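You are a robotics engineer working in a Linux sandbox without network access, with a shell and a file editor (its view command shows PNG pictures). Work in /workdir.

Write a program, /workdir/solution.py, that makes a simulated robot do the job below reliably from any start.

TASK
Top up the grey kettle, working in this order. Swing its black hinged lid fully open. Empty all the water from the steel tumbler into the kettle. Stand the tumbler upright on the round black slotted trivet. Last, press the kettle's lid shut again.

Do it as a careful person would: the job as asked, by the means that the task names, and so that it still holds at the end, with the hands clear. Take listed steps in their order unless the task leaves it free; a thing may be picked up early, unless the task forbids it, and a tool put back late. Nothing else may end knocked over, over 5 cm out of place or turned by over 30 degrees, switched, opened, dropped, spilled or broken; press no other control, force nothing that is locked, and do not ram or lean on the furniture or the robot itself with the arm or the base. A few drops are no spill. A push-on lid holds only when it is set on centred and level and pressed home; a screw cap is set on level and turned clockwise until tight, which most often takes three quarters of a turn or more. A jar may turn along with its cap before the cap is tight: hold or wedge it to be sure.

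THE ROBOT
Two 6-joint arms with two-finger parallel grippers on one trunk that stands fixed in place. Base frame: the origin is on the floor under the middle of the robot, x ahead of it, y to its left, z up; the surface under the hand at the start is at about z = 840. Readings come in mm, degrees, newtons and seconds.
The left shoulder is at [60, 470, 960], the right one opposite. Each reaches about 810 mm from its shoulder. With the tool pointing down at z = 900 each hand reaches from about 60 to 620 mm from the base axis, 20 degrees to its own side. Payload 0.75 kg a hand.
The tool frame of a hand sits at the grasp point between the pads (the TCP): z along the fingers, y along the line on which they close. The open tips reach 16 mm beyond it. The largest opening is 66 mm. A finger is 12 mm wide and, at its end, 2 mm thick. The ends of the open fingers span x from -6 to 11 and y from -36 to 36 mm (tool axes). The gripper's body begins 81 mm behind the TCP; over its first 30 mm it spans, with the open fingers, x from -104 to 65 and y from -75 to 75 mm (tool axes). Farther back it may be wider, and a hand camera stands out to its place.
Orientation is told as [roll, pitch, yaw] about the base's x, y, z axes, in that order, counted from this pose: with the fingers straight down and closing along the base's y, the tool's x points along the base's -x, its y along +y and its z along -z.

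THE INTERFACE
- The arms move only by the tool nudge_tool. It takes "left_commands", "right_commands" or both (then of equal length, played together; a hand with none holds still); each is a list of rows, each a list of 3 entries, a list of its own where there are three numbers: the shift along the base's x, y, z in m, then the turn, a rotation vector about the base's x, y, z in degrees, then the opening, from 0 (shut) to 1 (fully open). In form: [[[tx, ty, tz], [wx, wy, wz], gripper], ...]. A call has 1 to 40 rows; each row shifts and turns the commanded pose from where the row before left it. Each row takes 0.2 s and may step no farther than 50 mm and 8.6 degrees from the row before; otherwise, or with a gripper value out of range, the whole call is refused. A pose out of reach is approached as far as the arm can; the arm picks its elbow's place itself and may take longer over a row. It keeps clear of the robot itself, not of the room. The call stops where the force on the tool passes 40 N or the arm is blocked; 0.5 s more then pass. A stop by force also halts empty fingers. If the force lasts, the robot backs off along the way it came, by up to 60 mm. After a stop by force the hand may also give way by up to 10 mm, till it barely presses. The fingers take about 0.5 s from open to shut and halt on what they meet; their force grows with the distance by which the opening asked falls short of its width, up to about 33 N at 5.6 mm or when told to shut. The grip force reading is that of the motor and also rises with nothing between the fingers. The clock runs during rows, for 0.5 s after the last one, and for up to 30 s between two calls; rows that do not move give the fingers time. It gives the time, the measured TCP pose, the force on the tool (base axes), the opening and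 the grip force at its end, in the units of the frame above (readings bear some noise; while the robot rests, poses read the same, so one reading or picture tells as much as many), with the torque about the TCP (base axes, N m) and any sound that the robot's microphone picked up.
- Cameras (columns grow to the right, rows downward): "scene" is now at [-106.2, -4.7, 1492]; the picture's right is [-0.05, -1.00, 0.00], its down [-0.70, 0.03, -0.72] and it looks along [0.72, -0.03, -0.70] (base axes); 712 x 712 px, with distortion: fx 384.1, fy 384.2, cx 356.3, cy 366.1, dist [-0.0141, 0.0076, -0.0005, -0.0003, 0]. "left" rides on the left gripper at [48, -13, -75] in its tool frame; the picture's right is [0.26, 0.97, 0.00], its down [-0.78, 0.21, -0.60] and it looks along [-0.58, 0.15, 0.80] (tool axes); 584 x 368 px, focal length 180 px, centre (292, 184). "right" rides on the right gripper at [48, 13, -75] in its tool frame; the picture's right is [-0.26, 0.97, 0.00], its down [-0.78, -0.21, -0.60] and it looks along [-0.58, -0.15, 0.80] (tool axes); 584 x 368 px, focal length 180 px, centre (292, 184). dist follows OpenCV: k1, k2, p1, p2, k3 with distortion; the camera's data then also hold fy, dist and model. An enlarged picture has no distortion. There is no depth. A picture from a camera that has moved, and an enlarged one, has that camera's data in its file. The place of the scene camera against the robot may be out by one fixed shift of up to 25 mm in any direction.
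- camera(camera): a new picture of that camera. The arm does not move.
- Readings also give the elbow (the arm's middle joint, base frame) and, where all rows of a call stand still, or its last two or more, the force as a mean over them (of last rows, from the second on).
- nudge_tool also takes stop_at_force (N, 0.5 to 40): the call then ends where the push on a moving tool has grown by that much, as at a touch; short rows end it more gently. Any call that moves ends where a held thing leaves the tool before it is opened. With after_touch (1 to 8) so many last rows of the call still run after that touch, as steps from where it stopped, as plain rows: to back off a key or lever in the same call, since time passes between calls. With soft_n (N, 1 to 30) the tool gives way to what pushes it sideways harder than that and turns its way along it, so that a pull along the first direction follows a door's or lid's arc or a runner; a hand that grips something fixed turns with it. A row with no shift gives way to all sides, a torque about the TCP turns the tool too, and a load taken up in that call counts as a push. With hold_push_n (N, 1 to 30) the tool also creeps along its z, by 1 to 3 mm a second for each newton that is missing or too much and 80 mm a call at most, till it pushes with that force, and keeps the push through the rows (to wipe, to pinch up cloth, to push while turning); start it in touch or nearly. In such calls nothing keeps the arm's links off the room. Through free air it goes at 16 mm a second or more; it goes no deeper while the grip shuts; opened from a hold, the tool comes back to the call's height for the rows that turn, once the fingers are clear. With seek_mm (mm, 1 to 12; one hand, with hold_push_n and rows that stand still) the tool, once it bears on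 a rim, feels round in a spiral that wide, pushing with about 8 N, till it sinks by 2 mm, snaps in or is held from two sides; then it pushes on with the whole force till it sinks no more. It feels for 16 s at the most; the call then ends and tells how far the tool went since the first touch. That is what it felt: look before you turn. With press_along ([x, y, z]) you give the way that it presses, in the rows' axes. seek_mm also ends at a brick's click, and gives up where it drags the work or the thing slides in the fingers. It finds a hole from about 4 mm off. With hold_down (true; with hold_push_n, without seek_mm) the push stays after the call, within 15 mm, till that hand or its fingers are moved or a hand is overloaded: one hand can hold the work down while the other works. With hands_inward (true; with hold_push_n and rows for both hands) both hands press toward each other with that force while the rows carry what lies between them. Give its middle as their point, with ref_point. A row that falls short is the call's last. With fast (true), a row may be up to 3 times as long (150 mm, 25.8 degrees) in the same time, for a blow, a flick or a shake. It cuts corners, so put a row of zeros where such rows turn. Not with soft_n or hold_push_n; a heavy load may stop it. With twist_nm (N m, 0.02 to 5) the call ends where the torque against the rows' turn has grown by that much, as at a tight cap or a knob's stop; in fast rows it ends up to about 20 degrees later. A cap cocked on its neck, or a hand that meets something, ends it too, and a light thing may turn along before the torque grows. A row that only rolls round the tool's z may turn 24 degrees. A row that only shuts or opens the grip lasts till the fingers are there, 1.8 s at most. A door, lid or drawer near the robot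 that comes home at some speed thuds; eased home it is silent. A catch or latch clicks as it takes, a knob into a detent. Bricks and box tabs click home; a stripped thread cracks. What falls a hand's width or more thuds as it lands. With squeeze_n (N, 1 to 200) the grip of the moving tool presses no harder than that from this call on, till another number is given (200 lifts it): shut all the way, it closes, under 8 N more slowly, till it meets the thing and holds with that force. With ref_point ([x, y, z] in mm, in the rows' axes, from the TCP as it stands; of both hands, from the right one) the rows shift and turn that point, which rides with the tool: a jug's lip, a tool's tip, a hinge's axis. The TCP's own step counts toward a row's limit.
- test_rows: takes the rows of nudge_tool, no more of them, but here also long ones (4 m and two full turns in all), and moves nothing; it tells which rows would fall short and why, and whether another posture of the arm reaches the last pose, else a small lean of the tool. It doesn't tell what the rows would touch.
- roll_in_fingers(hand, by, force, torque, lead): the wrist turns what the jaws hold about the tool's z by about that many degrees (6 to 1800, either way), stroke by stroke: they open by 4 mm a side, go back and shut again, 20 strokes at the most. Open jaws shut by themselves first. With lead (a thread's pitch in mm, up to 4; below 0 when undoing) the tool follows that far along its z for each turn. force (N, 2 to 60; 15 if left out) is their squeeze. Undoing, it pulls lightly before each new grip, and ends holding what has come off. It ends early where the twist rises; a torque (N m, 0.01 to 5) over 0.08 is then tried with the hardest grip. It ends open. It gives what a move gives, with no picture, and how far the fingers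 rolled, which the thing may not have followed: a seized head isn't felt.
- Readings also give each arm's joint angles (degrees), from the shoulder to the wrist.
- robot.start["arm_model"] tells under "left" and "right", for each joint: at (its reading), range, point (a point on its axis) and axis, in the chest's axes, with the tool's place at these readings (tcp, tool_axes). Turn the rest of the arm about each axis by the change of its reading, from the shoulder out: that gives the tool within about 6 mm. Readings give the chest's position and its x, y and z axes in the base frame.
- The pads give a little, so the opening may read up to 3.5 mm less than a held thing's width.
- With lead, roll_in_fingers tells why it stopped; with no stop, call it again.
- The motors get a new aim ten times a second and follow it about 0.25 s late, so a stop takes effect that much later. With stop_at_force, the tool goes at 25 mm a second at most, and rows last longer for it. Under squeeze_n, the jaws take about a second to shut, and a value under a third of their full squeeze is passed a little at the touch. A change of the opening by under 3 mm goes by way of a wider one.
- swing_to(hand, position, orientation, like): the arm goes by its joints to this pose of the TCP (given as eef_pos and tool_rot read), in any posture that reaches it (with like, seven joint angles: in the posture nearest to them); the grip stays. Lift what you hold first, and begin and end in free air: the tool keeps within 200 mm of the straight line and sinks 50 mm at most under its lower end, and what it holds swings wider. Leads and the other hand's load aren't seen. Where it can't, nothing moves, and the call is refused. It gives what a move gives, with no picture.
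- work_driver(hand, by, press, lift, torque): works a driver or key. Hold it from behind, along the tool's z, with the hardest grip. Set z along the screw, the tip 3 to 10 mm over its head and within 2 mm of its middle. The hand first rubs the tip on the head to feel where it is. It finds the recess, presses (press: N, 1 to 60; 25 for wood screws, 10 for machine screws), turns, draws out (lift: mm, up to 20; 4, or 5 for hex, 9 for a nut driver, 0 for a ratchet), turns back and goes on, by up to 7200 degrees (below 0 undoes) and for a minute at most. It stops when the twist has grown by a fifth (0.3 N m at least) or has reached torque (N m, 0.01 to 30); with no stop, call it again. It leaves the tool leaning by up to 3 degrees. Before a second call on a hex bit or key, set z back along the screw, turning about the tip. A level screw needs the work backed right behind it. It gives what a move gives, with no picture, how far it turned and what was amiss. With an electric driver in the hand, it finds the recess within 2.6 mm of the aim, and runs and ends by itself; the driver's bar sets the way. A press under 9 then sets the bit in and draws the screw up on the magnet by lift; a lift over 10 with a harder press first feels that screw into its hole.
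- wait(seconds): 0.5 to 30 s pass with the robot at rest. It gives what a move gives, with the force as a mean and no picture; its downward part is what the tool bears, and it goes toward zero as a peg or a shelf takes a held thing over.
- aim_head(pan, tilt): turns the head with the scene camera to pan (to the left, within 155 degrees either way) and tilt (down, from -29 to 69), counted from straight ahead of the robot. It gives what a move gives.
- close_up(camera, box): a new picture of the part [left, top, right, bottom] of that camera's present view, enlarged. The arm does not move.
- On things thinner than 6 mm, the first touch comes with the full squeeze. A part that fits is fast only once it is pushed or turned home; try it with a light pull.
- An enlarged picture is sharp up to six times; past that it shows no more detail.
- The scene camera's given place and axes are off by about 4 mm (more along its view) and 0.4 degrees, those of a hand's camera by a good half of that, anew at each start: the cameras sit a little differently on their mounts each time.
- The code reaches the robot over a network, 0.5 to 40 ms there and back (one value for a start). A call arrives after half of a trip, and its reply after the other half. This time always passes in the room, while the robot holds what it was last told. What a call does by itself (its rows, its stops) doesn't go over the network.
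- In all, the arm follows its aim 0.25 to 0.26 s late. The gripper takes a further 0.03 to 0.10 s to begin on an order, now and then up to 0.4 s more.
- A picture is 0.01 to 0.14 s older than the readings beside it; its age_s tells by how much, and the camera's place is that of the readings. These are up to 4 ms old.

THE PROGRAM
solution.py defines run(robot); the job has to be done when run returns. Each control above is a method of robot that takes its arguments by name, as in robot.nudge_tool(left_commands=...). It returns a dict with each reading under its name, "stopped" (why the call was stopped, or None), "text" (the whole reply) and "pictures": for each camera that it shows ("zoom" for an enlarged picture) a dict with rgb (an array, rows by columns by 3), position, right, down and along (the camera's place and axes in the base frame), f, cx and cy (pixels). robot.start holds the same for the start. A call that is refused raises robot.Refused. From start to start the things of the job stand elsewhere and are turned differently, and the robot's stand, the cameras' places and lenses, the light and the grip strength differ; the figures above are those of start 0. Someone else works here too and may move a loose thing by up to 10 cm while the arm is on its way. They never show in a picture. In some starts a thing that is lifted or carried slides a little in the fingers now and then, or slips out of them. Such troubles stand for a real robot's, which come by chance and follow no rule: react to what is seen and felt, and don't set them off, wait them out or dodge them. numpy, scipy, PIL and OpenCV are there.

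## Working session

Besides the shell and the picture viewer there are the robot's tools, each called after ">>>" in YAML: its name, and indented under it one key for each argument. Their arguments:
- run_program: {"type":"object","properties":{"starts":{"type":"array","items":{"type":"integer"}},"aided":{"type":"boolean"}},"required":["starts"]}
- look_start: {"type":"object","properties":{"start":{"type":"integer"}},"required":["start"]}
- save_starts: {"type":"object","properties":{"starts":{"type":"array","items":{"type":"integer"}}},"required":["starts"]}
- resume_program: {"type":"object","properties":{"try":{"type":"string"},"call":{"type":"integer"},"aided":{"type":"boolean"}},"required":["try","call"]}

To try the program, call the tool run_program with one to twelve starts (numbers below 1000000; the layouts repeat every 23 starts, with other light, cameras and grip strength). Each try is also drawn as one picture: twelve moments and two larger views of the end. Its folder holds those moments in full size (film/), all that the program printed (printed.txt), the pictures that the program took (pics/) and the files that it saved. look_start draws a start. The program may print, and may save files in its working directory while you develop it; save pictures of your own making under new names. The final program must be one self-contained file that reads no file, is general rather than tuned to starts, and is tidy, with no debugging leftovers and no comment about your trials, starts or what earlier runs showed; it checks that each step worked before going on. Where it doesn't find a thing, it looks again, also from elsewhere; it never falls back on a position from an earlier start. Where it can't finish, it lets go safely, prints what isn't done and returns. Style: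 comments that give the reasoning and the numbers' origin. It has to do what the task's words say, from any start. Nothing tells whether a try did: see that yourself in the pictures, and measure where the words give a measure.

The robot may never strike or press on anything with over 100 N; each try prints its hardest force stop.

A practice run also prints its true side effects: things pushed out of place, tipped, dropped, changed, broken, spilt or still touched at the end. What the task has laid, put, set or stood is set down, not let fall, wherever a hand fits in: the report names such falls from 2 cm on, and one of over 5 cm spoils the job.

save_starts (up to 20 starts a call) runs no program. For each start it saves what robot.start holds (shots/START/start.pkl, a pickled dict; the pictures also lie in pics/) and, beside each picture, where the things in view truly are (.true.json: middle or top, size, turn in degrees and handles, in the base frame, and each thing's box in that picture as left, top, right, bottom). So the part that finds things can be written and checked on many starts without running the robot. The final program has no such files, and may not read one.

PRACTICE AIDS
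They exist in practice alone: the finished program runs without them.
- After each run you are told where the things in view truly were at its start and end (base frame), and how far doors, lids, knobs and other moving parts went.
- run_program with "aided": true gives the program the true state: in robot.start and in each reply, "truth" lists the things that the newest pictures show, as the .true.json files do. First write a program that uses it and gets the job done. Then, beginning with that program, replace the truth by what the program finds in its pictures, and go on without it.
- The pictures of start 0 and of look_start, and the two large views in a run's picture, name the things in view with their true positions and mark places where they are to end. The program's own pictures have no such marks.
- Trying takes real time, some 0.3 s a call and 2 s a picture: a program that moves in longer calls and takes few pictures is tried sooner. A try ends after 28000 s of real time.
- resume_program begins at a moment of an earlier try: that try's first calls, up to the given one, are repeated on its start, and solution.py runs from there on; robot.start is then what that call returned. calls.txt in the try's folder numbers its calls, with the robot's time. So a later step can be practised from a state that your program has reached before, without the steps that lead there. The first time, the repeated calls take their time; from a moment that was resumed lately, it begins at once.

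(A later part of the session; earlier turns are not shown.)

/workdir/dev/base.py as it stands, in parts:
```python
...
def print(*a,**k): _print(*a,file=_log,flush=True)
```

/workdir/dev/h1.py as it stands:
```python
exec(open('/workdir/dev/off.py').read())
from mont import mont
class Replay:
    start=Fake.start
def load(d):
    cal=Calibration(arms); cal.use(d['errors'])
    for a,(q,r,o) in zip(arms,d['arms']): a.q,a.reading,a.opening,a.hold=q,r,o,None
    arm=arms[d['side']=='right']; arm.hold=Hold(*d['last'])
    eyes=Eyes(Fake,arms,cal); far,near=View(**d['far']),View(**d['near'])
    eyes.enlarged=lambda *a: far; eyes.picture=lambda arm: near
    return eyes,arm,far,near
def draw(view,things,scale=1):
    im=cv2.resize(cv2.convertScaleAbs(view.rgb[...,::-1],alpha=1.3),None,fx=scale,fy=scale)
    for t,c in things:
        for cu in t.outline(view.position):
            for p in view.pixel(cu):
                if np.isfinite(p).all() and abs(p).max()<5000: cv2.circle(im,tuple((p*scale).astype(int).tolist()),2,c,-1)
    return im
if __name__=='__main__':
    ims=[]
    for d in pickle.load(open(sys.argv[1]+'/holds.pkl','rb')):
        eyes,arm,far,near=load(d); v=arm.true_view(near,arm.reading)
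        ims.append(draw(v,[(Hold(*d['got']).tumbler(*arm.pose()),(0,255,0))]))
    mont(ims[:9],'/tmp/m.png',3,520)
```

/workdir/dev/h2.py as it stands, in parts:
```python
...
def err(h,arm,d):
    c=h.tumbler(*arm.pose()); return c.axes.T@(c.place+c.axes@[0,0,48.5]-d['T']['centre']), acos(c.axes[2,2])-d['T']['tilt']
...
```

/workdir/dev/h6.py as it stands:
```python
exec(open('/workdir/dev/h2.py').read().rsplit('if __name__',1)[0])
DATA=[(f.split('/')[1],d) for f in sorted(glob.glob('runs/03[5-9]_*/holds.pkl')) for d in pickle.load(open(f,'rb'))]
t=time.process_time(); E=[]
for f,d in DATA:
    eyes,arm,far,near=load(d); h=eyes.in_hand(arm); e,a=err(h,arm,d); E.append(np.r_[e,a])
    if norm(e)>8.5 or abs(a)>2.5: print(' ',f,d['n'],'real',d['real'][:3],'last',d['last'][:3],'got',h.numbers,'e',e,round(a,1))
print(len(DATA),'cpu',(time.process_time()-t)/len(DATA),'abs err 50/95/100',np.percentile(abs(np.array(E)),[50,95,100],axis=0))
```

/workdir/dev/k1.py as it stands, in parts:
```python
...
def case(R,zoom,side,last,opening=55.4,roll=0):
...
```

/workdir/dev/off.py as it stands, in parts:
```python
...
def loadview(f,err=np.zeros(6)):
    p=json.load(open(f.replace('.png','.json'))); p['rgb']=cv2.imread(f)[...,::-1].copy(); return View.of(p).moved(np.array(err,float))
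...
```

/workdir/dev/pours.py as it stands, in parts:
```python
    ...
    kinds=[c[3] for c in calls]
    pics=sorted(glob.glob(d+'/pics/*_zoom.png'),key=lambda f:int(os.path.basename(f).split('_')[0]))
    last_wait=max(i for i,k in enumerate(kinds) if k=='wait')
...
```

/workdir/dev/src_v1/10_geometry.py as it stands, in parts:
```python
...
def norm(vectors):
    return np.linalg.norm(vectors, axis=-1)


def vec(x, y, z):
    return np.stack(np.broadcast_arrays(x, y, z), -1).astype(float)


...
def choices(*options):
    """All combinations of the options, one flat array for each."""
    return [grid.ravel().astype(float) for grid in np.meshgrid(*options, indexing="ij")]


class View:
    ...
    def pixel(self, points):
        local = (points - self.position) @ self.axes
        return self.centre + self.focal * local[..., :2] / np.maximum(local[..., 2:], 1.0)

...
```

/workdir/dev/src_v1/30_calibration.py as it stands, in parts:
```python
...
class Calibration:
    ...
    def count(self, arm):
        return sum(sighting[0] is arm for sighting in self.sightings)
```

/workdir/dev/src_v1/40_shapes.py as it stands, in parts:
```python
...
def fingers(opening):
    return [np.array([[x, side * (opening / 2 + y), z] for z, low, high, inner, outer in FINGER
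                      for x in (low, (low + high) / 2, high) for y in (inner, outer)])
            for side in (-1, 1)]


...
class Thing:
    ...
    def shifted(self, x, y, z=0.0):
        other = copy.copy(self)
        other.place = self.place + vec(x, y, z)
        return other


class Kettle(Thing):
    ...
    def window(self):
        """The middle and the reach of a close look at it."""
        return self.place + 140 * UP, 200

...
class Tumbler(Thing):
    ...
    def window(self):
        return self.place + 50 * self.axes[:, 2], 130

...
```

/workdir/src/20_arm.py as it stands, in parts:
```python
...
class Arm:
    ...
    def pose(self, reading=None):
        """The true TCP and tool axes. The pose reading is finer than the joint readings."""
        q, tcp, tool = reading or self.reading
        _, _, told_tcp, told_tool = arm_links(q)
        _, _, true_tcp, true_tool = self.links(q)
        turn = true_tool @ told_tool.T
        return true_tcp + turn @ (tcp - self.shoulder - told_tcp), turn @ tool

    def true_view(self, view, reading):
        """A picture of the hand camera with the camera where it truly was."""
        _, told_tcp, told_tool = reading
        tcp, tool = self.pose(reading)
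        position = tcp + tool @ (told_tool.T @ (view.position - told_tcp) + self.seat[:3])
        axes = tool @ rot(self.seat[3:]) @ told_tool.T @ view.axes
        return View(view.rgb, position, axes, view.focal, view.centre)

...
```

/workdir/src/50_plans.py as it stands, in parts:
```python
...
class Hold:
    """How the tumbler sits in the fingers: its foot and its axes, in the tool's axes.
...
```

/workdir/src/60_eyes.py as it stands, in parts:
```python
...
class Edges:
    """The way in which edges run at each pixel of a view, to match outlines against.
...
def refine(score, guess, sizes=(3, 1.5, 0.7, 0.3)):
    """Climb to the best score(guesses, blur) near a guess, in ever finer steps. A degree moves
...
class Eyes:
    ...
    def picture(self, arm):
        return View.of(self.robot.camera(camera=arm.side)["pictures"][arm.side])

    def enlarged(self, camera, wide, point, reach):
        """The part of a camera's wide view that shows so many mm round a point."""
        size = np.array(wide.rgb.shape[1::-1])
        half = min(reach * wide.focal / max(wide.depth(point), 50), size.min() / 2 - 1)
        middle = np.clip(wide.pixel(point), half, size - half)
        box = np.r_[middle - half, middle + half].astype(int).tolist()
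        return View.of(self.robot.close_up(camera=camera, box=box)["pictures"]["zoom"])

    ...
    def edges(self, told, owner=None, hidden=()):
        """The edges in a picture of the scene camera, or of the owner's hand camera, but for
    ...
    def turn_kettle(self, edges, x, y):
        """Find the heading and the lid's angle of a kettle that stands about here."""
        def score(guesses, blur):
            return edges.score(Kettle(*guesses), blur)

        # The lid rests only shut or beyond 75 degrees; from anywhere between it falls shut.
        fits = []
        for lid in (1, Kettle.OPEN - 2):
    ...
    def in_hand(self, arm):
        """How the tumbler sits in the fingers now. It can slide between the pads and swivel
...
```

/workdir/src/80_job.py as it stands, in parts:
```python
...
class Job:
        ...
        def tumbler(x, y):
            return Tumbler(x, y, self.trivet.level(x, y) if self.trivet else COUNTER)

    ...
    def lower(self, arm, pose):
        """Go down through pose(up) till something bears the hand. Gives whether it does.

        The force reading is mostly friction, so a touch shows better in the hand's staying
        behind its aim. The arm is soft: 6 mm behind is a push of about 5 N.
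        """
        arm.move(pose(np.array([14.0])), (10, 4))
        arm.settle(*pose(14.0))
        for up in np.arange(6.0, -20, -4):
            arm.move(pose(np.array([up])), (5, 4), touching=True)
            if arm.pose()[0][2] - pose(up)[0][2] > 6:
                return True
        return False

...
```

View /tmp/m.png

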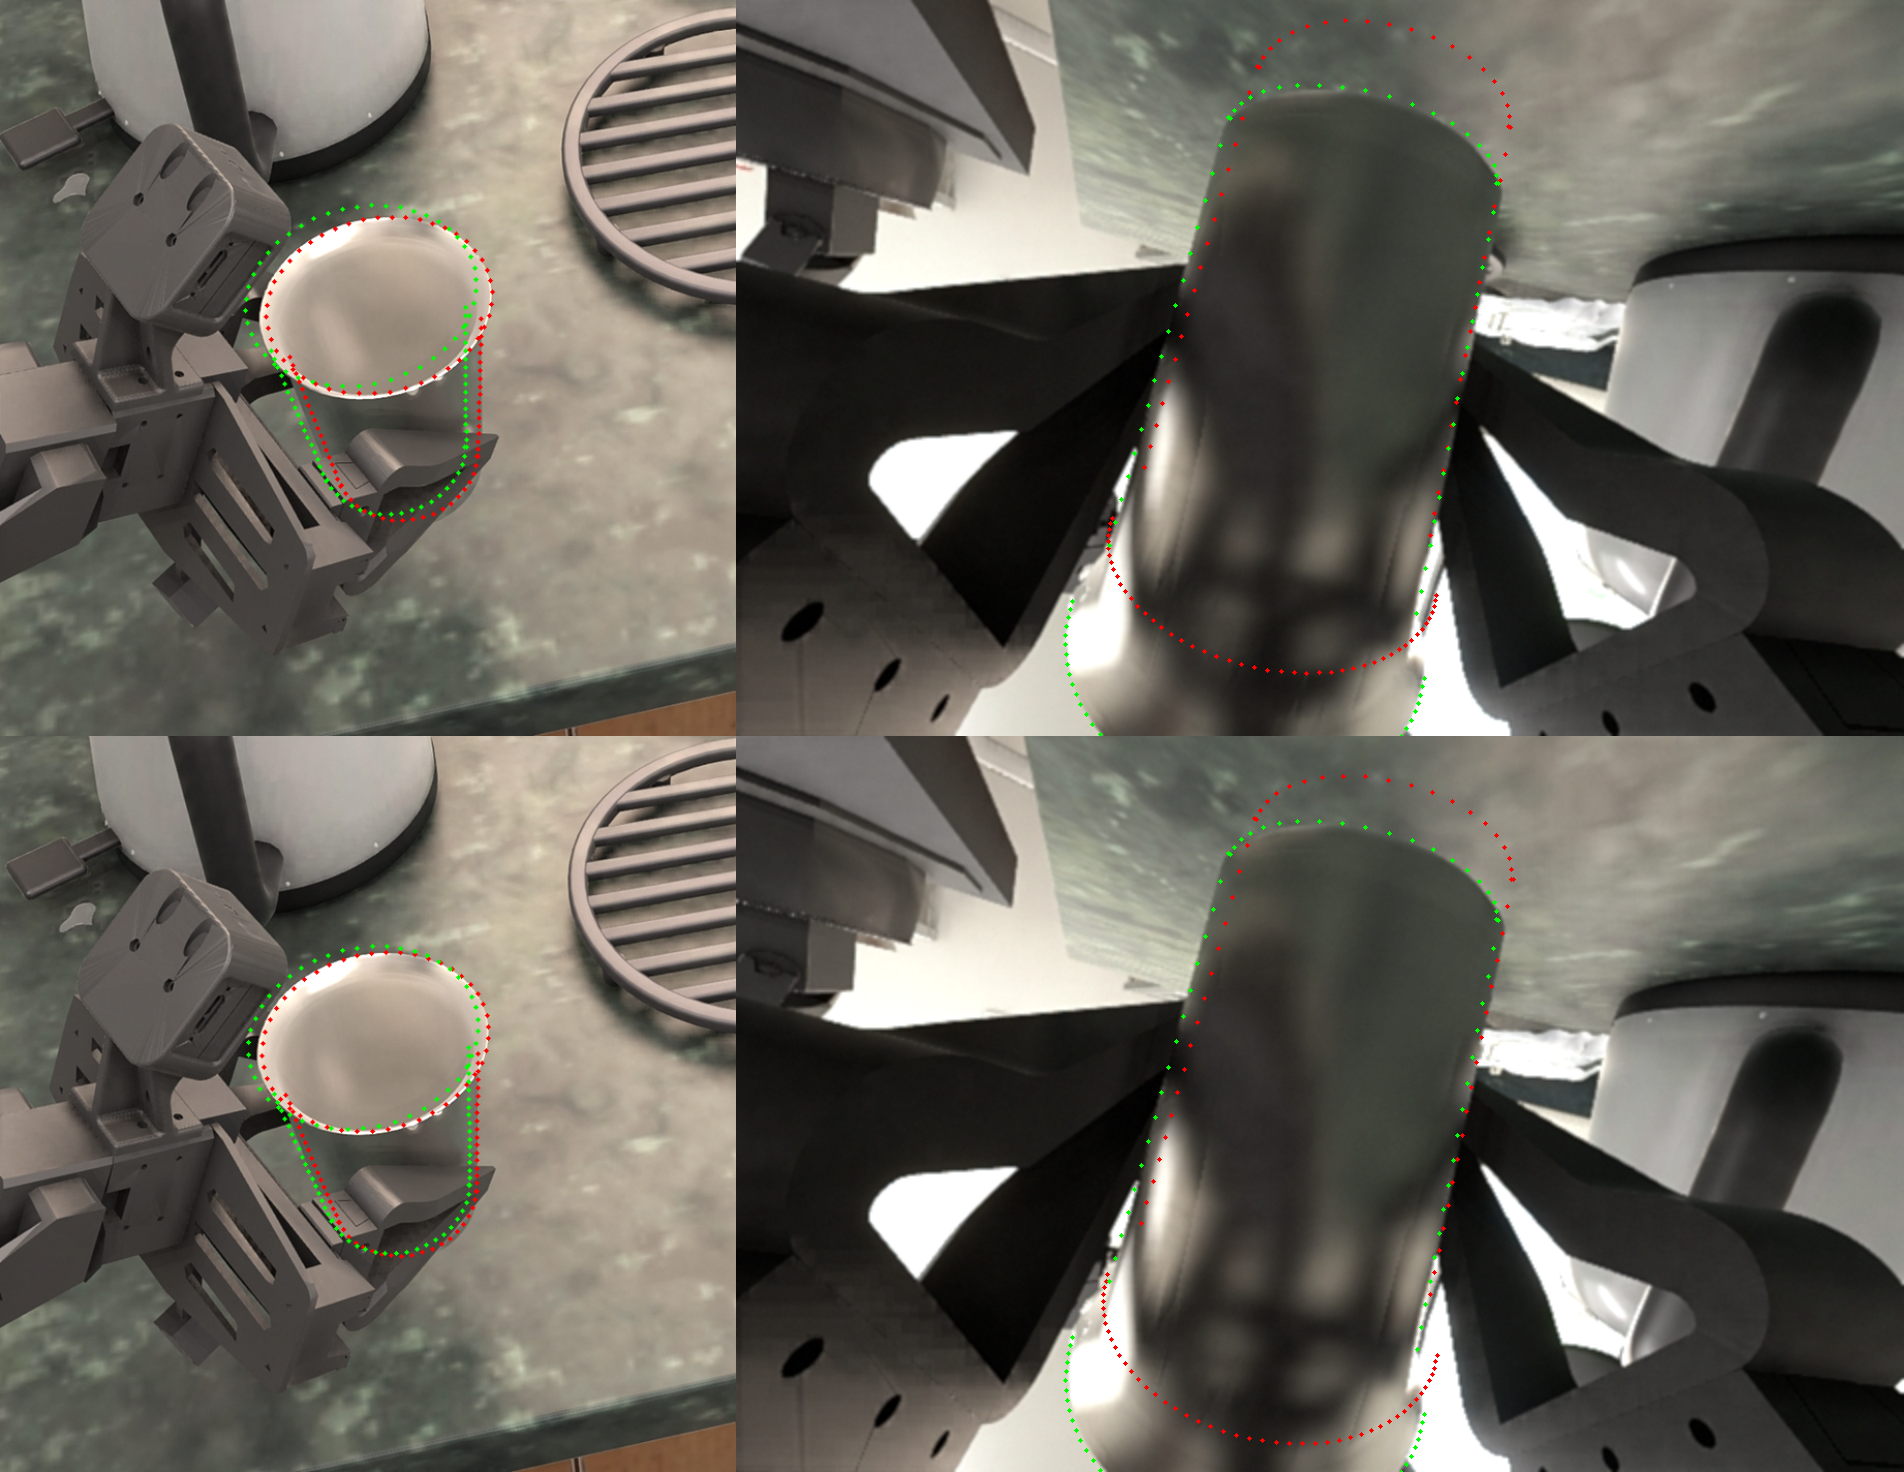

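```bash
cd /workdir && for n in 201_zoom 202_left 214_zoom 215_left 226_zoom 227_left; do echo -n "$n "; python3 -c "
import json;d=json.load(open('runs/048_start500038/pics/$n.json'));print(d.get('age_s'),d['position'])"; done; sed -n 165,172p runs/048_start500038/calls.txt; cat > dev/k2.py <<'E'
exec(open('/workdir/dev/k1.py').read().rsplit("if __name__",1)[0])
ims=[]
for z in (177,214):
    eyes,arm,far,near,tf,tn=case('048_start500038',z,'left',[8,38.3,28.1,.1]); h=eyes.in_hand(arm); print(arm.q,h.numbers)
    th=[(h.tumbler(*arm.pose()),(0,0,255)),(arm.hold.tumbler(*arm.pose()),(0,255,0))]
    ims+=[cv2.resize(draw(far,th),(520,520))]
R='runs/048_start500038/pics/'
fs=sorted(glob.glob(R+'*_zoom.png'))
def kett(f):
    v=loadview(f); return v
sel=[R+'155_zoom.png']+[f for f in fs if abs(loadview(f).pixel(vec(580,33,950))-np.array(loadview(f).rgb.shape[1::-1])/2).max()<80][-1:]
ims+=[cv2.resize(cv2.imread(R+'194_zoom.png'),(520,520))]
row2=[cv2.resize(cv2.imread(f),(780,780)) for f in sel]; print(sel)
cv2.imwrite('/tmp/m.png',np.vstack([np.hstack(ims),np.hstack(row2)]))
E
python3 dev/k2.py
```

```text
201_zoom 0.019 [-108.3, -22.5, 1492.6]
202_left 0.02 [269.1, 73.9, 922.8]
214_zoom 0.015 [-108.3, -22.5, 1492.6]
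215_left 0.037 [262.7, 79.3, 929.5]
226_zoom 0.028 [-108.3, -22.5, 1492.6]
227_left 0.039 [267.3, 75.3, 918.6]
165 225.4 s camera
166 232.5 s nudge_tool
167 236.6 s swing_to
168 238.0 s swing_to
169 239.1 s swing_to
170 239.1 s close_up
171 239.2 s camera
172 241.3 s nudge_tool
[-33.5  20.3  61.9   7.1  38.7 -11.5] [ 8.  37.5 27.7 -0.2]
[-60.9  14.9 116.8  -4.8  -9.9   1.7] [ 9.5 36.8 26.3 -0.3][ WARN:0@2.707] global loadsave.cpp:275 findDecoder imread_('runs/048_start500038/pics/155_zoom.png'): can't open/read file: check file path/integrity
Traceback (most recent call last):
  File "/workdir/dev/k2.py", line 13, in <module>
    row2=[cv2.resize(cv2.imread(f),(780,780)) for f in sel]; print(sel)
          ~~~~~~~~~~^^^^^^^^^^^^^^^^^^^^^^^^^
cv2.error: OpenCV(4.12.0) /io/opencv/modules/imgproc/src/resize.cpp:4208: error: (-215:Assertion failed) !ssize.empty() in function 'resize'
```

View /tmp/m.png

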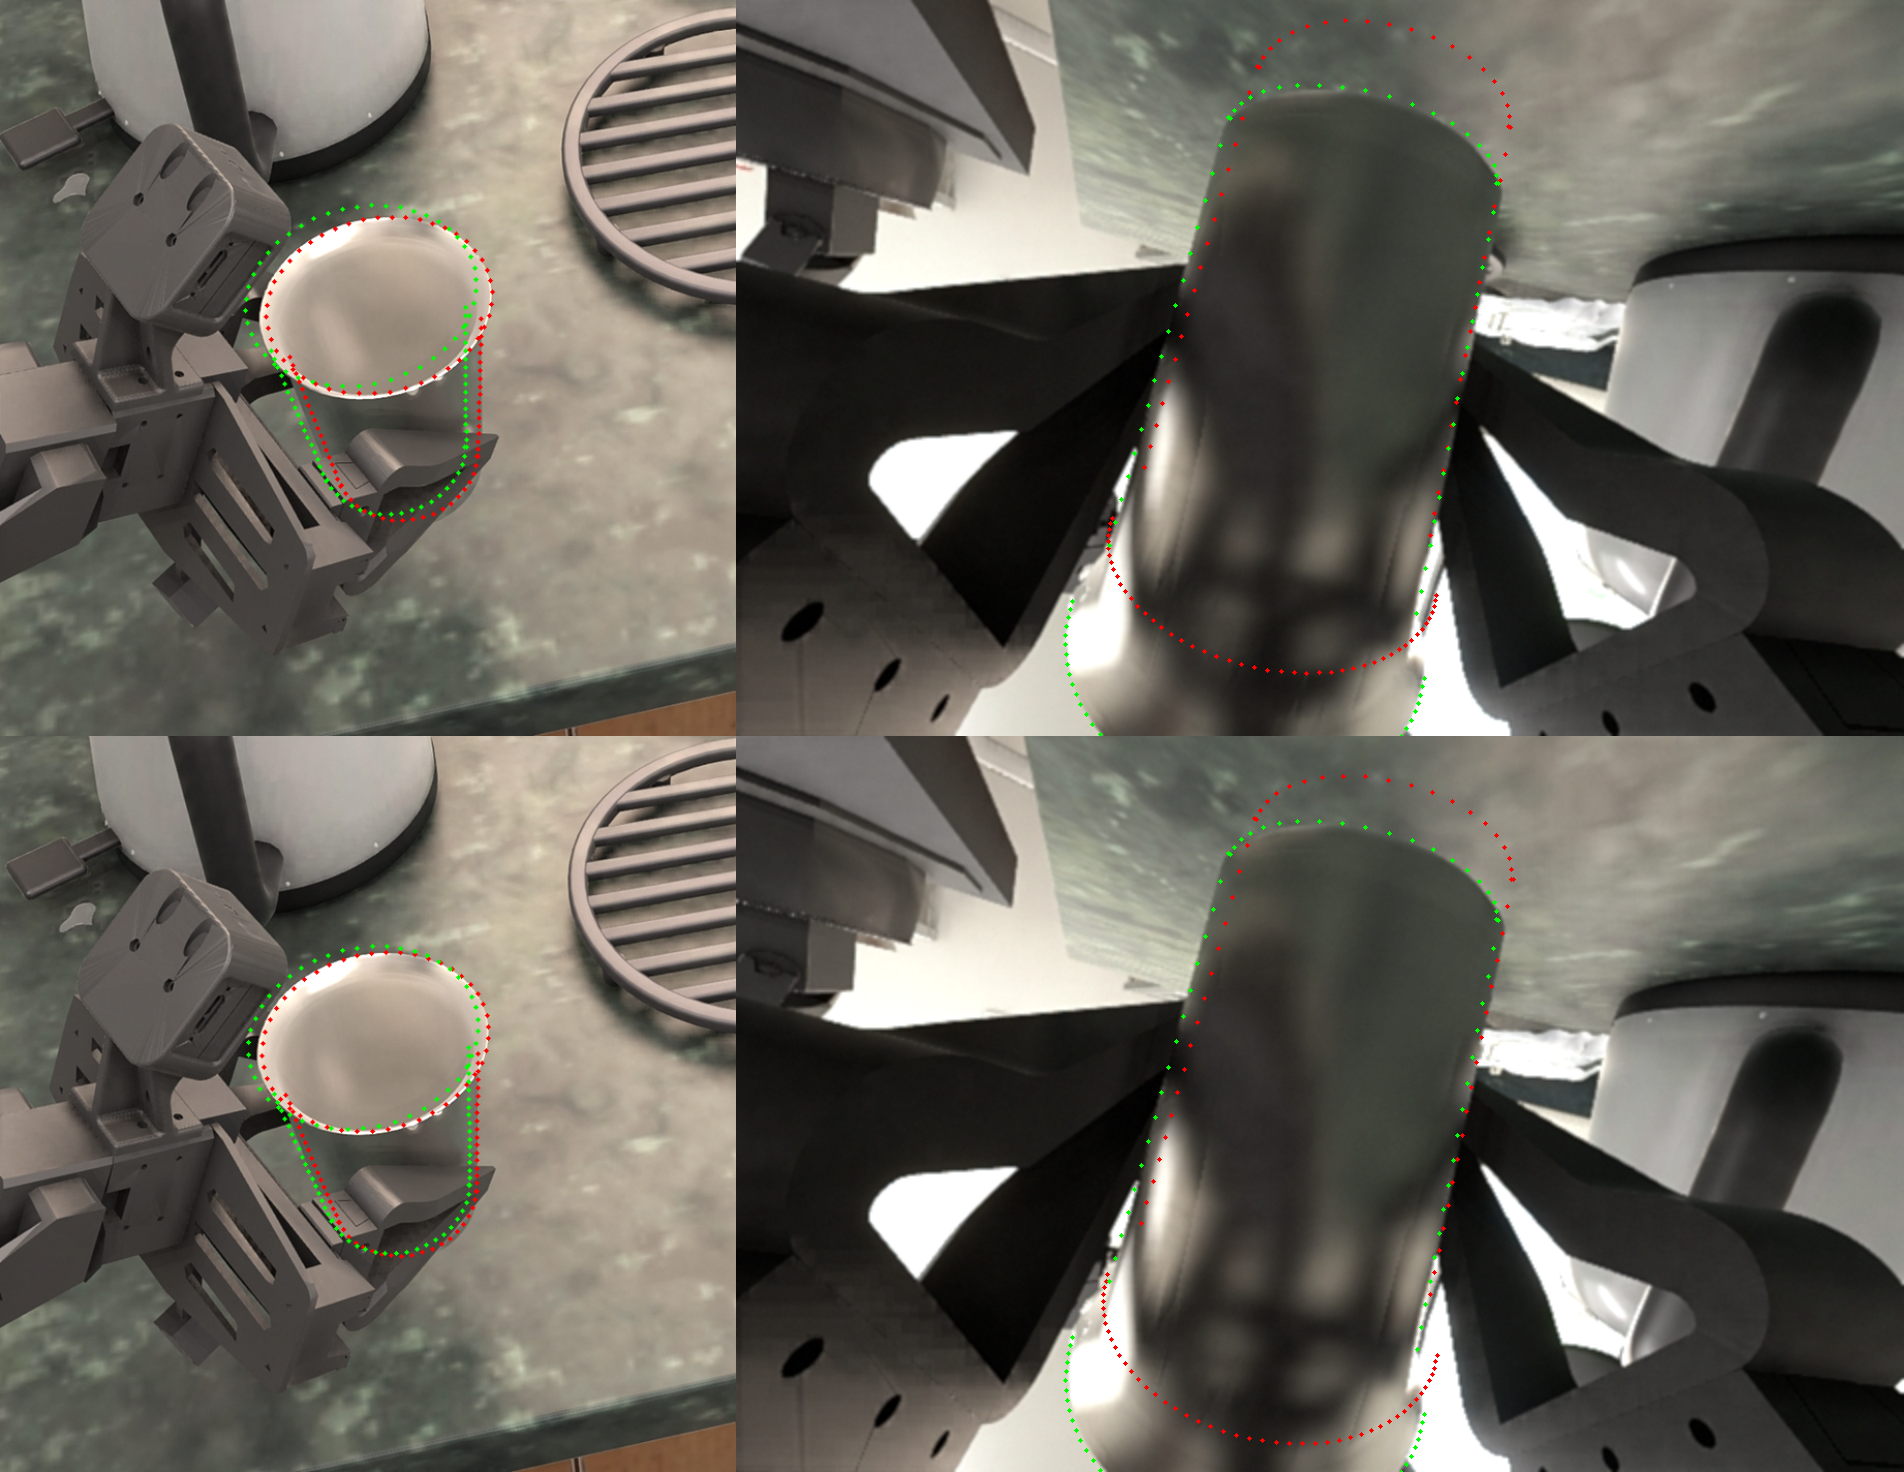

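```bash
cd /workdir && cat > dev/k2.py <<'E'
exec(open('/workdir/dev/k1.py').read().rsplit("if __name__",1)[0])
ims=[]
for z in (177,214):
    eyes,arm,far,near,tf,tn=case('048_start500038',z,'left',[8,38.3,28.1,.1]); h=eyes.in_hand(arm); print(arm.q,h.numbers)
    th=[(h.tumbler(*arm.pose()),(0,0,255)),(arm.hold.tumbler(*arm.pose()),(0,255,0))]
    ims+=[cv2.resize(draw(far,th),(520,520))]
R='runs/048_start500038/pics/'
fs=sorted(glob.glob(R+'*_zoom.png'))
sel=[f for f in fs if abs(loadview(f).pixel(vec(580,33,950))-np.array(loadview(f).rgb.shape[1::-1])/2).max()<80]
print([f[-12:-9] for f in sel]); sel=[[f for f in sel if int(f[-12:-9])<165][-1],sel[-1]]
ims+=[cv2.resize(cv2.imread(R+'194_zoom.png'),(520,520))]
row2=[cv2.resize(cv2.imread(f),(780,780)) for f in sel]; print(sel)
cv2.imwrite('/tmp/m2.png',np.vstack([np.hstack(ims),np.hstack(row2)]))
E
python3 dev/k2.py
```

```text
[-33.5  20.3  61.9   7.1  38.7 -11.5] [ 8.  37.5 27.7 -0.2]
[-60.9  14.9 116.8  -4.8  -9.9   1.7] [ 9.5 36.8 26.3 -0.3]
['001', '002', '003', '004', '005', '007', '127', '135', '151', '173', '179', '183', '220', '244', '254', '260', '298', '306', '319', '325', '339']
['runs/048_start500038/pics/151_zoom.png', 'runs/048_start500038/pics/339_zoom.png']
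```

View /tmp/m2.png

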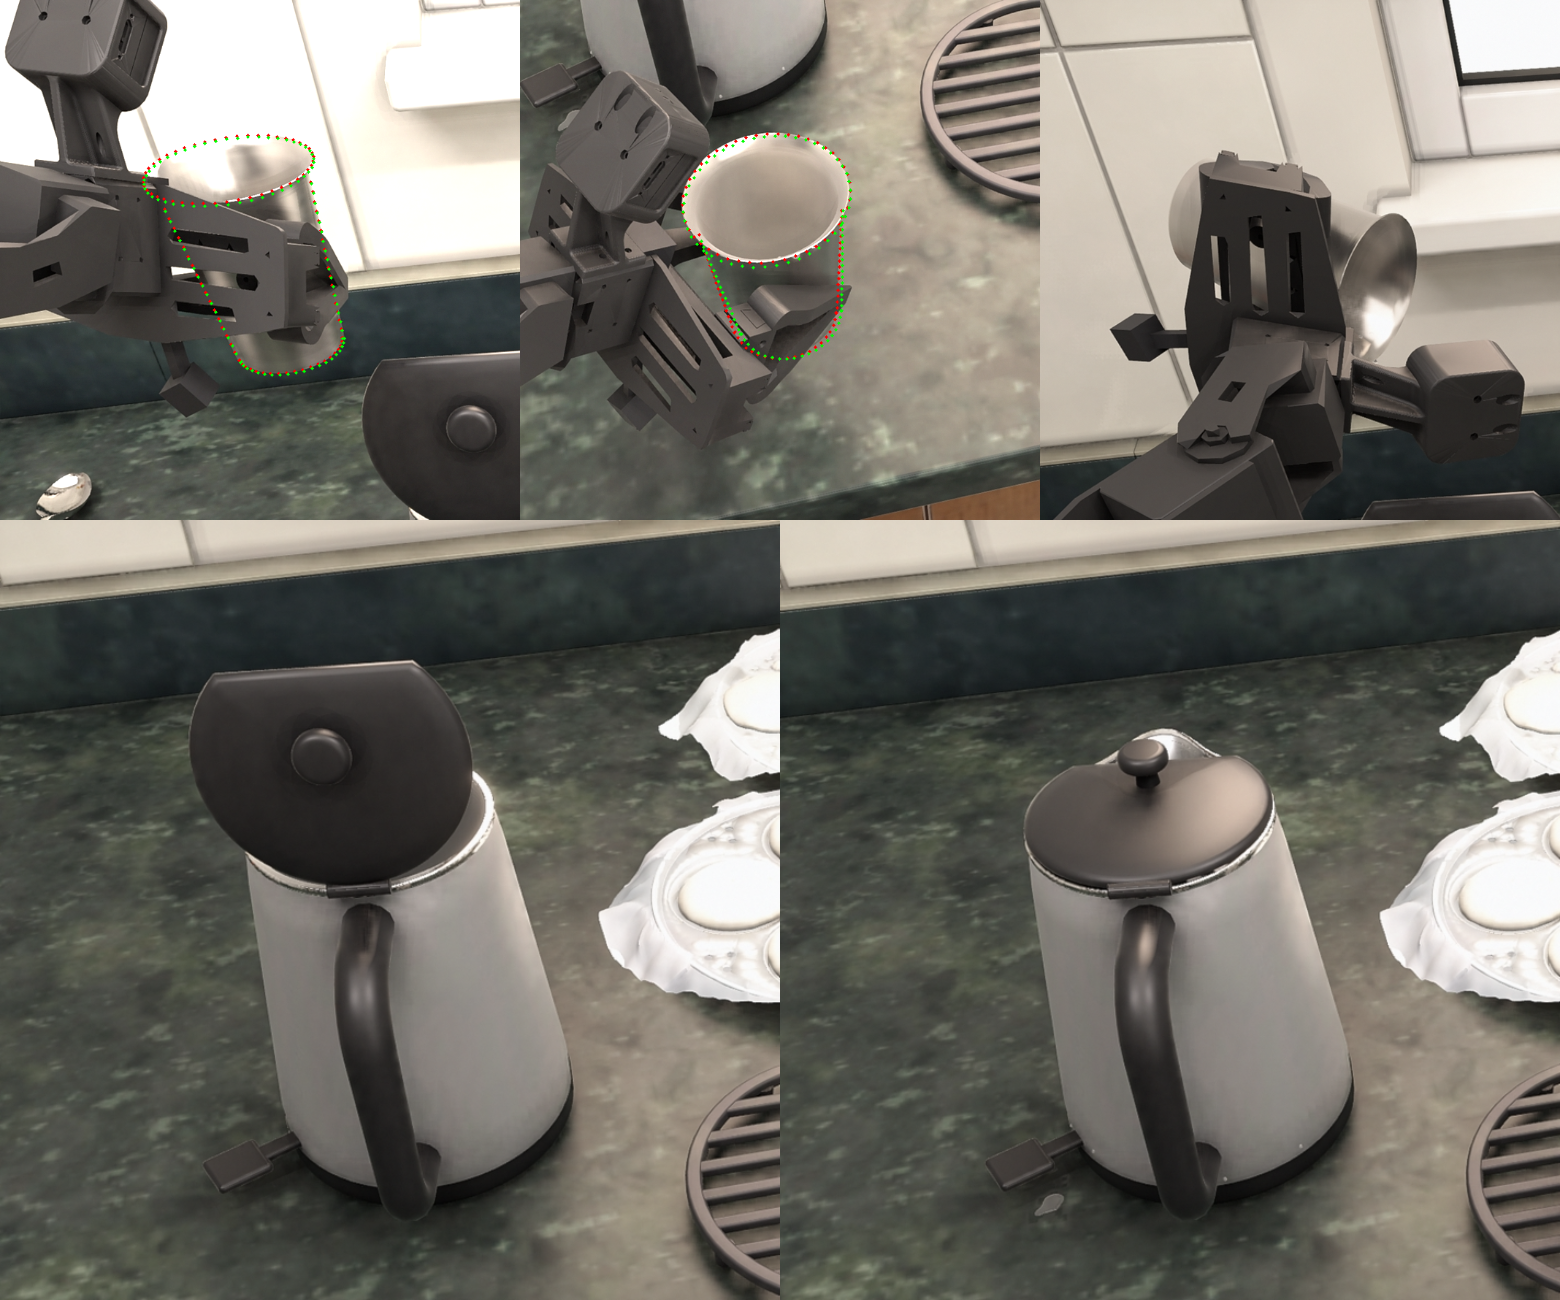

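```bash
cd /workdir && cat > dev/k3.py <<'E'
exec(open('/workdir/dev/k1.py').read().rsplit("if __name__",1)[0])
exec(open('/workdir/dev/h2.py').read().split('def err')[1].rsplit('if __name__',1)[0].join(['def err','']))
def new(self,arm,P=1.0,R=6,withlast=True):
    pose, last = arm.pose(), arm.hold.numbers
    far = self.edges(self.enlarged("scene", self.scene, *arm.hold.tumbler(*pose).window()))
    near = Edges(arm.true_view(self.picture(arm), arm.reading), [])
    def score(guesses, blur, slips=np.zeros((2,1))):
        tumbler = Hold(*guesses).tumbler(*pose)
        change = norm((guesses.T - last) * [1, 1, 1, 3])
        return far.score(tumbler, blur) + near.score(tumbler, blur) - 0.2 * change
    guesses = last[:, None] + choices(*[np.arange(-by, by + 1, 3) for by in (18, 33, 24, 0)])
    scores, starts = score(guesses, 1.5), [last]
    for _ in range(4):
        starts.append(guesses[:, scores.argmax()])
        scores[norm(guesses.T - starts[-1]) < 7] = -np.inf
    fits = [refine(score, start, (1.5, 0.7, 0.3)) for start in starts]
    old=Hold(*max(fits, key=lambda fit: score(fit, 0.6)))
    shifts=np.array(choices(*[np.arange(-R,R+.1,1.0)]*2))
    def merit(fit):
        t=Hold(*fit).tumbler(*pose)
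        return score(fit,.6)-far.score(t,.6)+(far.score(t.shifted(*shifts),.6)-P*norm(shifts.T)).max()
    out=[old]
    for P in (0.5,1.0,2.0):
        out.append(Hold(*max(fits+[last],key=merit)))
    return out
for z in (201,226,177,214):
    eyes,arm,*_=case('048_start500038',z,'left',[8,38.3,28.1,.1]); print(z,*[h.numbers for h in new(eyes,arm)])
DATA=[(f.split('/')[1],d) for f in sorted(glob.glob('runs/0[34]*_*/holds.pkl')) for d in pickle.load(open(f,'rb'))]
E=[]
for f,d in DATA:
    eyes,arm,far,near=load(d); hs=new(eyes,arm); E.append([np.r_[err(h,arm,d)] for h in hs])
    if max(norm(h.numbers-hs[0].numbers) for h in hs)>3: print(' ',f,d['n'],'real',d['real'][:3],'last',d['last'][:3],*[h.numbers for h in hs])
E=abs(np.array(E)); print(len(E))
for i in range(4): print(i,np.percentile(E[:,i],[50,95,100],axis=0).tolist().__repr__()[:0],*np.percentile(E[:,i],[50,95,100],axis=0))
E
sed -n '/^class Thing/,/^class Kettle/p' src/40_shapes.py; timeout 550 python3 dev/k3.py
```

```text
class Thing:
    # The share of its outline that must lie on edges: a true place gives 0.45 to 0.75, and a
    # wrong one up to 0.25.
    GOOD = 0.35

    def shifted(self, x, y, z=0.0):
        other = copy.copy(self)
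        other.place = self.place + vec(x, y, z)
        return other


class Kettle(Thing):
201 [ 1.6 51.4 27.4 -2.1] [ 7.9 37.6 27.8  0.1] [ 7.9 37.6 27.8  0.1] [ 7.9 37.6 27.8  0.1]
226 [ 3.5 47.7 27.3 -2.5] [ 8.  38.3 28.1  0.1] [ 8.  38.3 28.1  0.1] [ 8.  38.3 28.1  0.1]
177 [ 8.  37.5 27.7 -0.2] [ 8.  37.5 27.7 -0.2] [ 8.  37.5 27.7 -0.2] [ 8.  37.5 27.7 -0.2]
214 [ 9.5 36.8 26.3 -0.3] [ 9.5 36.8 26.3 -0.3] [ 9.5 36.8 26.3 -0.3] [ 9.5 36.8 26.3 -0.3]
77
0  [2.3 1.5 0.9 0.5] [9.9 6.  3.1 1.6] [10.8  8.3  5.8  1.9]
1  [2.3 1.5 0.9 0.5] [9.9 6.  3.1 1.6] [10.8  8.3  5.8  1.9]
2  [2.3 1.5 0.9 0.5] [9.9 6.  3.1 1.6] [10.8  8.3  5.8  1.9]
3  [2.3 1.5 0.9 0.5] [9.9 6.  3.1 1.6] [10.8  8.3  5.8  1.9]
```

```bash
cd /workdir && cat dev/pours.py; cat > dev/wet.py <<'E'
# the counter round the kettle's foot, first against last look
import sys,glob,json,cv2,numpy as np
tiles=[]
for R in sorted(sum([glob.glob(f'/workdir/runs/{p}_*') for p in sys.argv[1:]],[])):
    fs=sorted(glob.glob(R+'/pics/*_zoom.png')); J={f:json.load(open(f[:-3]+'json')) for f in fs}
    last=[f for f in fs[-6:]]; last=min(last,key=lambda f:J[f]['f'])
    same=[f for f in fs if abs(J[f]['f']/J[last]['f']-1)<.03 and np.dot(J[f]['along'],J[last]['along'])>.9995 and abs(J[f]['cx']-J[last]['cx'])<40 and abs(J[f]['cy']-J[last]['cy'])<40]
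    first=[f for f in same if int(f[-12:-9])>100][0]; last=same[-1]
    a,b=[cv2.imread(f).astype(np.float32) for f in (first,last)]
    b=cv2.resize(b,a.shape[1::-1])
    g=lambda x:cv2.cvtColor(x,cv2.COLOR_BGR2GRAY)
    W=np.eye(2,3,dtype=np.float32); s,_=cv2.phaseCorrelate(g(a),g(b)); W[:,2]=s
    try: _,W=cv2.findTransformECC(g(a),g(b),W,cv2.MOTION_AFFINE,(3,30,1e-4),None,5)
    except cv2.error: pass
    b=cv2.warpAffine(b,W,a.shape[1::-1],flags=cv2.INTER_LINEAR+cv2.WARP_INVERSE_MAP,borderMode=cv2.BORDER_REPLICATE)
    d=cv2.GaussianBlur(g(b)*g(a).mean()/g(b).mean()-g(a),(0,0),1.5)
    t=b.copy(); t[abs(d)>9]=0.35*t[abs(d)>9]+0.65*np.array([0,0,255])
    t=cv2.resize(t.astype(np.uint8),(265,265),interpolation=cv2.INTER_AREA); cv2.putText(t,R.split('/')[-1],(3,13),0,.45,(0,255,255),1); tiles.append(t)
tiles+=[0*tiles[0]]*(-len(tiles)%6)
cv2.imwrite('/tmp/wet.png',np.vstack([np.hstack(tiles[i:i+6]) for i in range(0,len(tiles),6)]))
E
python3 dev/wet.py 044 045 046 047 048
```

```text
import sys,glob,os,re
sys.path.insert(0,'/workdir/dev'); from mont import mont
import cv2
pours=[];ends=[]
for d in sorted(glob.glob(f'runs/{sys.argv[1]}_start*')):
    calls=[l.split() for l in open(d+'/calls.txt') if re.match(r'\d+ ',l)]
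    kinds=[c[3] for c in calls]
    pics=sorted(glob.glob(d+'/pics/*_zoom.png'),key=lambda f:int(os.path.basename(f).split('_')[0]))
    last_wait=max(i for i,k in enumerate(kinds) if k=='wait')
    n=kinds[:last_wait].count('close_up')
    assert len(pics)==kinds.count('close_up'),(d,len(pics),kinds.count('close_up'))
    pours.append(pics[n]); ends+= [pics[-3],pics[-1]]
mont(pours,'/tmp/pours.png',4,400); mont(ends,'/tmp/ends.png',6,270)
```

View /tmp/wet.png

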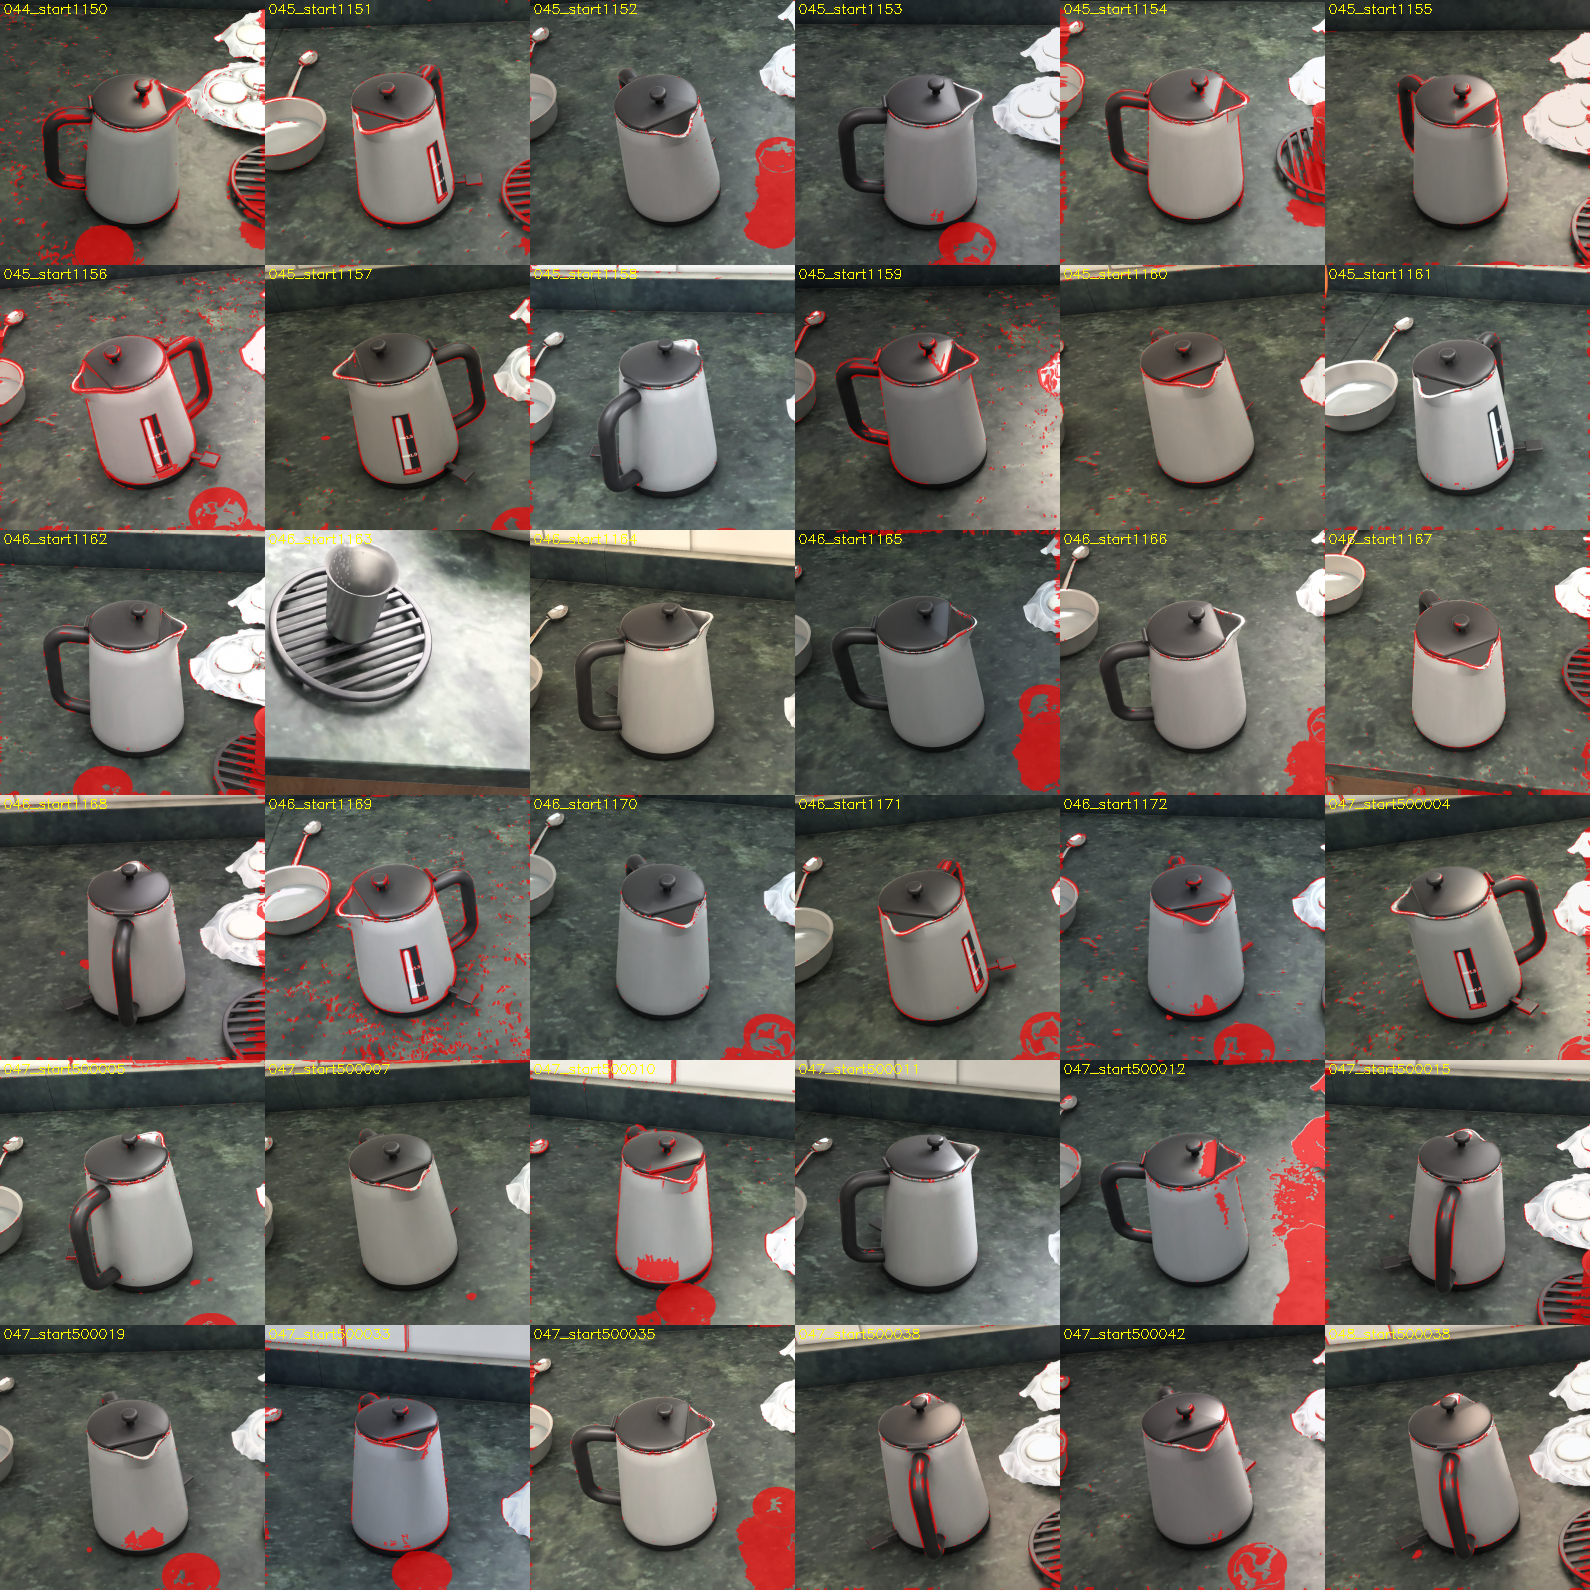

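```bash
cd /workdir && cp -r src dev/src_v2 && python3 - <<'E'
def sub(f,a,b):
    s=open(f).read(); assert s.count(a)==1,(f,a); open(f,'w').write(s.replace(a,b))
sub('src/60_eyes.py','''        def score(guesses, blur):
            tumbler = Hold(*guesses).tumbler(*pose)
            change = norm((guesses.T - last) * [1, 1, 1, 3])
            return far.score(tumbler, blur) + near.score(tumbler, blur) - 0.2 * change
''','''        def score(guesses, blur, shifts=np.zeros(2)):
            tumbler = Hold(*guesses).tumbler(*pose)
            change = norm((guesses.T - last) * [1, 1, 1, 3])
            return (far.score(tumbler.shifted(*shifts), blur) + near.score(tumbler, blur)
                    - 0.2 * change - norm(shifts.T))
''')
sub('src/60_eyes.py','''        fits = [refine(score, start, (1.5, 0.7, 0.3)) for start in starts]
        hold = Hold(*max(fits, key=lambda fit: score(fit, 0.6)))
''','''        fits = [refine(score, start, (1.5, 0.7, 0.3)) for start in starts]
        # The hand may be some mm from where it is read. That shifts the tumbler in the scene
        # camera's picture alone, and must not pass for a slide along that camera's view.
        shifts = np.array(choices(*[np.arange(-6.0, 7)] * 2))
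        hold = Hold(*max(fits + [last], key=lambda fit: score(fit, 0.6, shifts).max()))
''')
sub('src/80_job.py','''        behind its aim. The arm is soft: 6 mm behind is a push of about 5 N.
''','''        behind its aim. The arm is soft: 6 mm behind is a push of about 5 N. The depth allows
        for that and for a slide of 20 mm in the fingers.
''')
sub('src/80_job.py','np.arange(6.0, -20, -4)','np.arange(6.0, -31, -4)')
E
cat > dev/k4.py <<'E'
exec(open('/workdir/dev/k1.py').read().rsplit("if __name__",1)[0])
for z in (201,226,177,214):
    eyes,arm,*_=case('048_start500038',z,'left',[8,38.3,28.1,.1]); print(z,eyes.in_hand(arm).numbers)
E
python3 dev/k4.py; python3 dev/h6.py | tail -22; dev/mk.sh
```

```text
201 [ 7.9 37.6 27.8  0.1]
226 [ 8.  38.3 28.1  0.1]
177 [ 8.  37.5 27.7 -0.2]
214 [ 9.5 36.8 26.3 -0.3]
  036_start78 171 real [10.  41.5 40.5] last [10.2 40.5 40.1] got [10.5 40.9 38.9 -1.1] e [-9.2  4.7 -1.5] 0.5
  036_start78 175 real [10.  41.5 40.5] last [10.2 40.5 40.1] got [10.2 40.5 39.4 -0.8] e [-8.1  6.5  2.6] -0.0
  036_start78 184 real [10.  41.5 40.5] last [10.2 40.5 40.1] got [ 9.4 42.  41.2  0. ] e [-7.4  1.7  5.8] -0.3
  036_start87 188 real [11.  45.7 41.7] last [10.1 45.3 39.3] got [10.8 45.  39.8 -1.3] e [10.8 -1.3  2.6] -1.6
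  036_start87 193 real [11.  45.7 41.7] last [10.1 45.3 39.3] got [11.1 45.  39.5 -1.3] e [10.6 -0.9  2.2] -1.9
  036_start87 196 real [11.  45.7 41.7] last [10.1 45.3 39.3] got [11.1 44.7 39.2 -0.9] e [10.1 -1.7  2.6] -1.9
  036_start87 201 real [11.  45.7 41.7] last [10.1 45.3 39.3] got [11.5 44.2 38.7 -1. ] e [10.2 -1.5  3.1] -1.7
  036_start87 204 real [11.  45.7 41.7] last [10.1 45.3 39.3] got [11.9 44.3 38.6 -1.3] e [ 9.8 -0.9  3. ] -1.4
  036_start87 209 real [11.  45.7 41.7] last [10.1 45.3 39.3] got [11.6 44.3 38.6 -1.3] e [ 9.7 -0.8  3. ] -1.3
  036_start87 212 real [11.  45.7 41.7] last [10.1 45.3 39.3] got [11.6 44.3 38.6 -1.3] e [ 9.7 -0.5  3.1] -1.3
  036_start87 217 real [11.  45.7 41.7] last [10.1 45.3 39.3] got [11.6 44.3 38.6 -1.3] e [ 9.7 -1.4  3.3] -1.4
  036_start87 220 real [11.  45.7 41.7] last [10.1 45.3 39.3] got [11.5 44.2 38.7 -1.3] e [ 9.9 -0.8  3.3] -1.4
77 cpu 0.3298355484025974 abs err 50/95/100 [[ 2.3  1.5  0.9  0.5]
 [ 9.9  6.   3.1  1.6]
 [10.8  8.3  5.8  1.9]]
```

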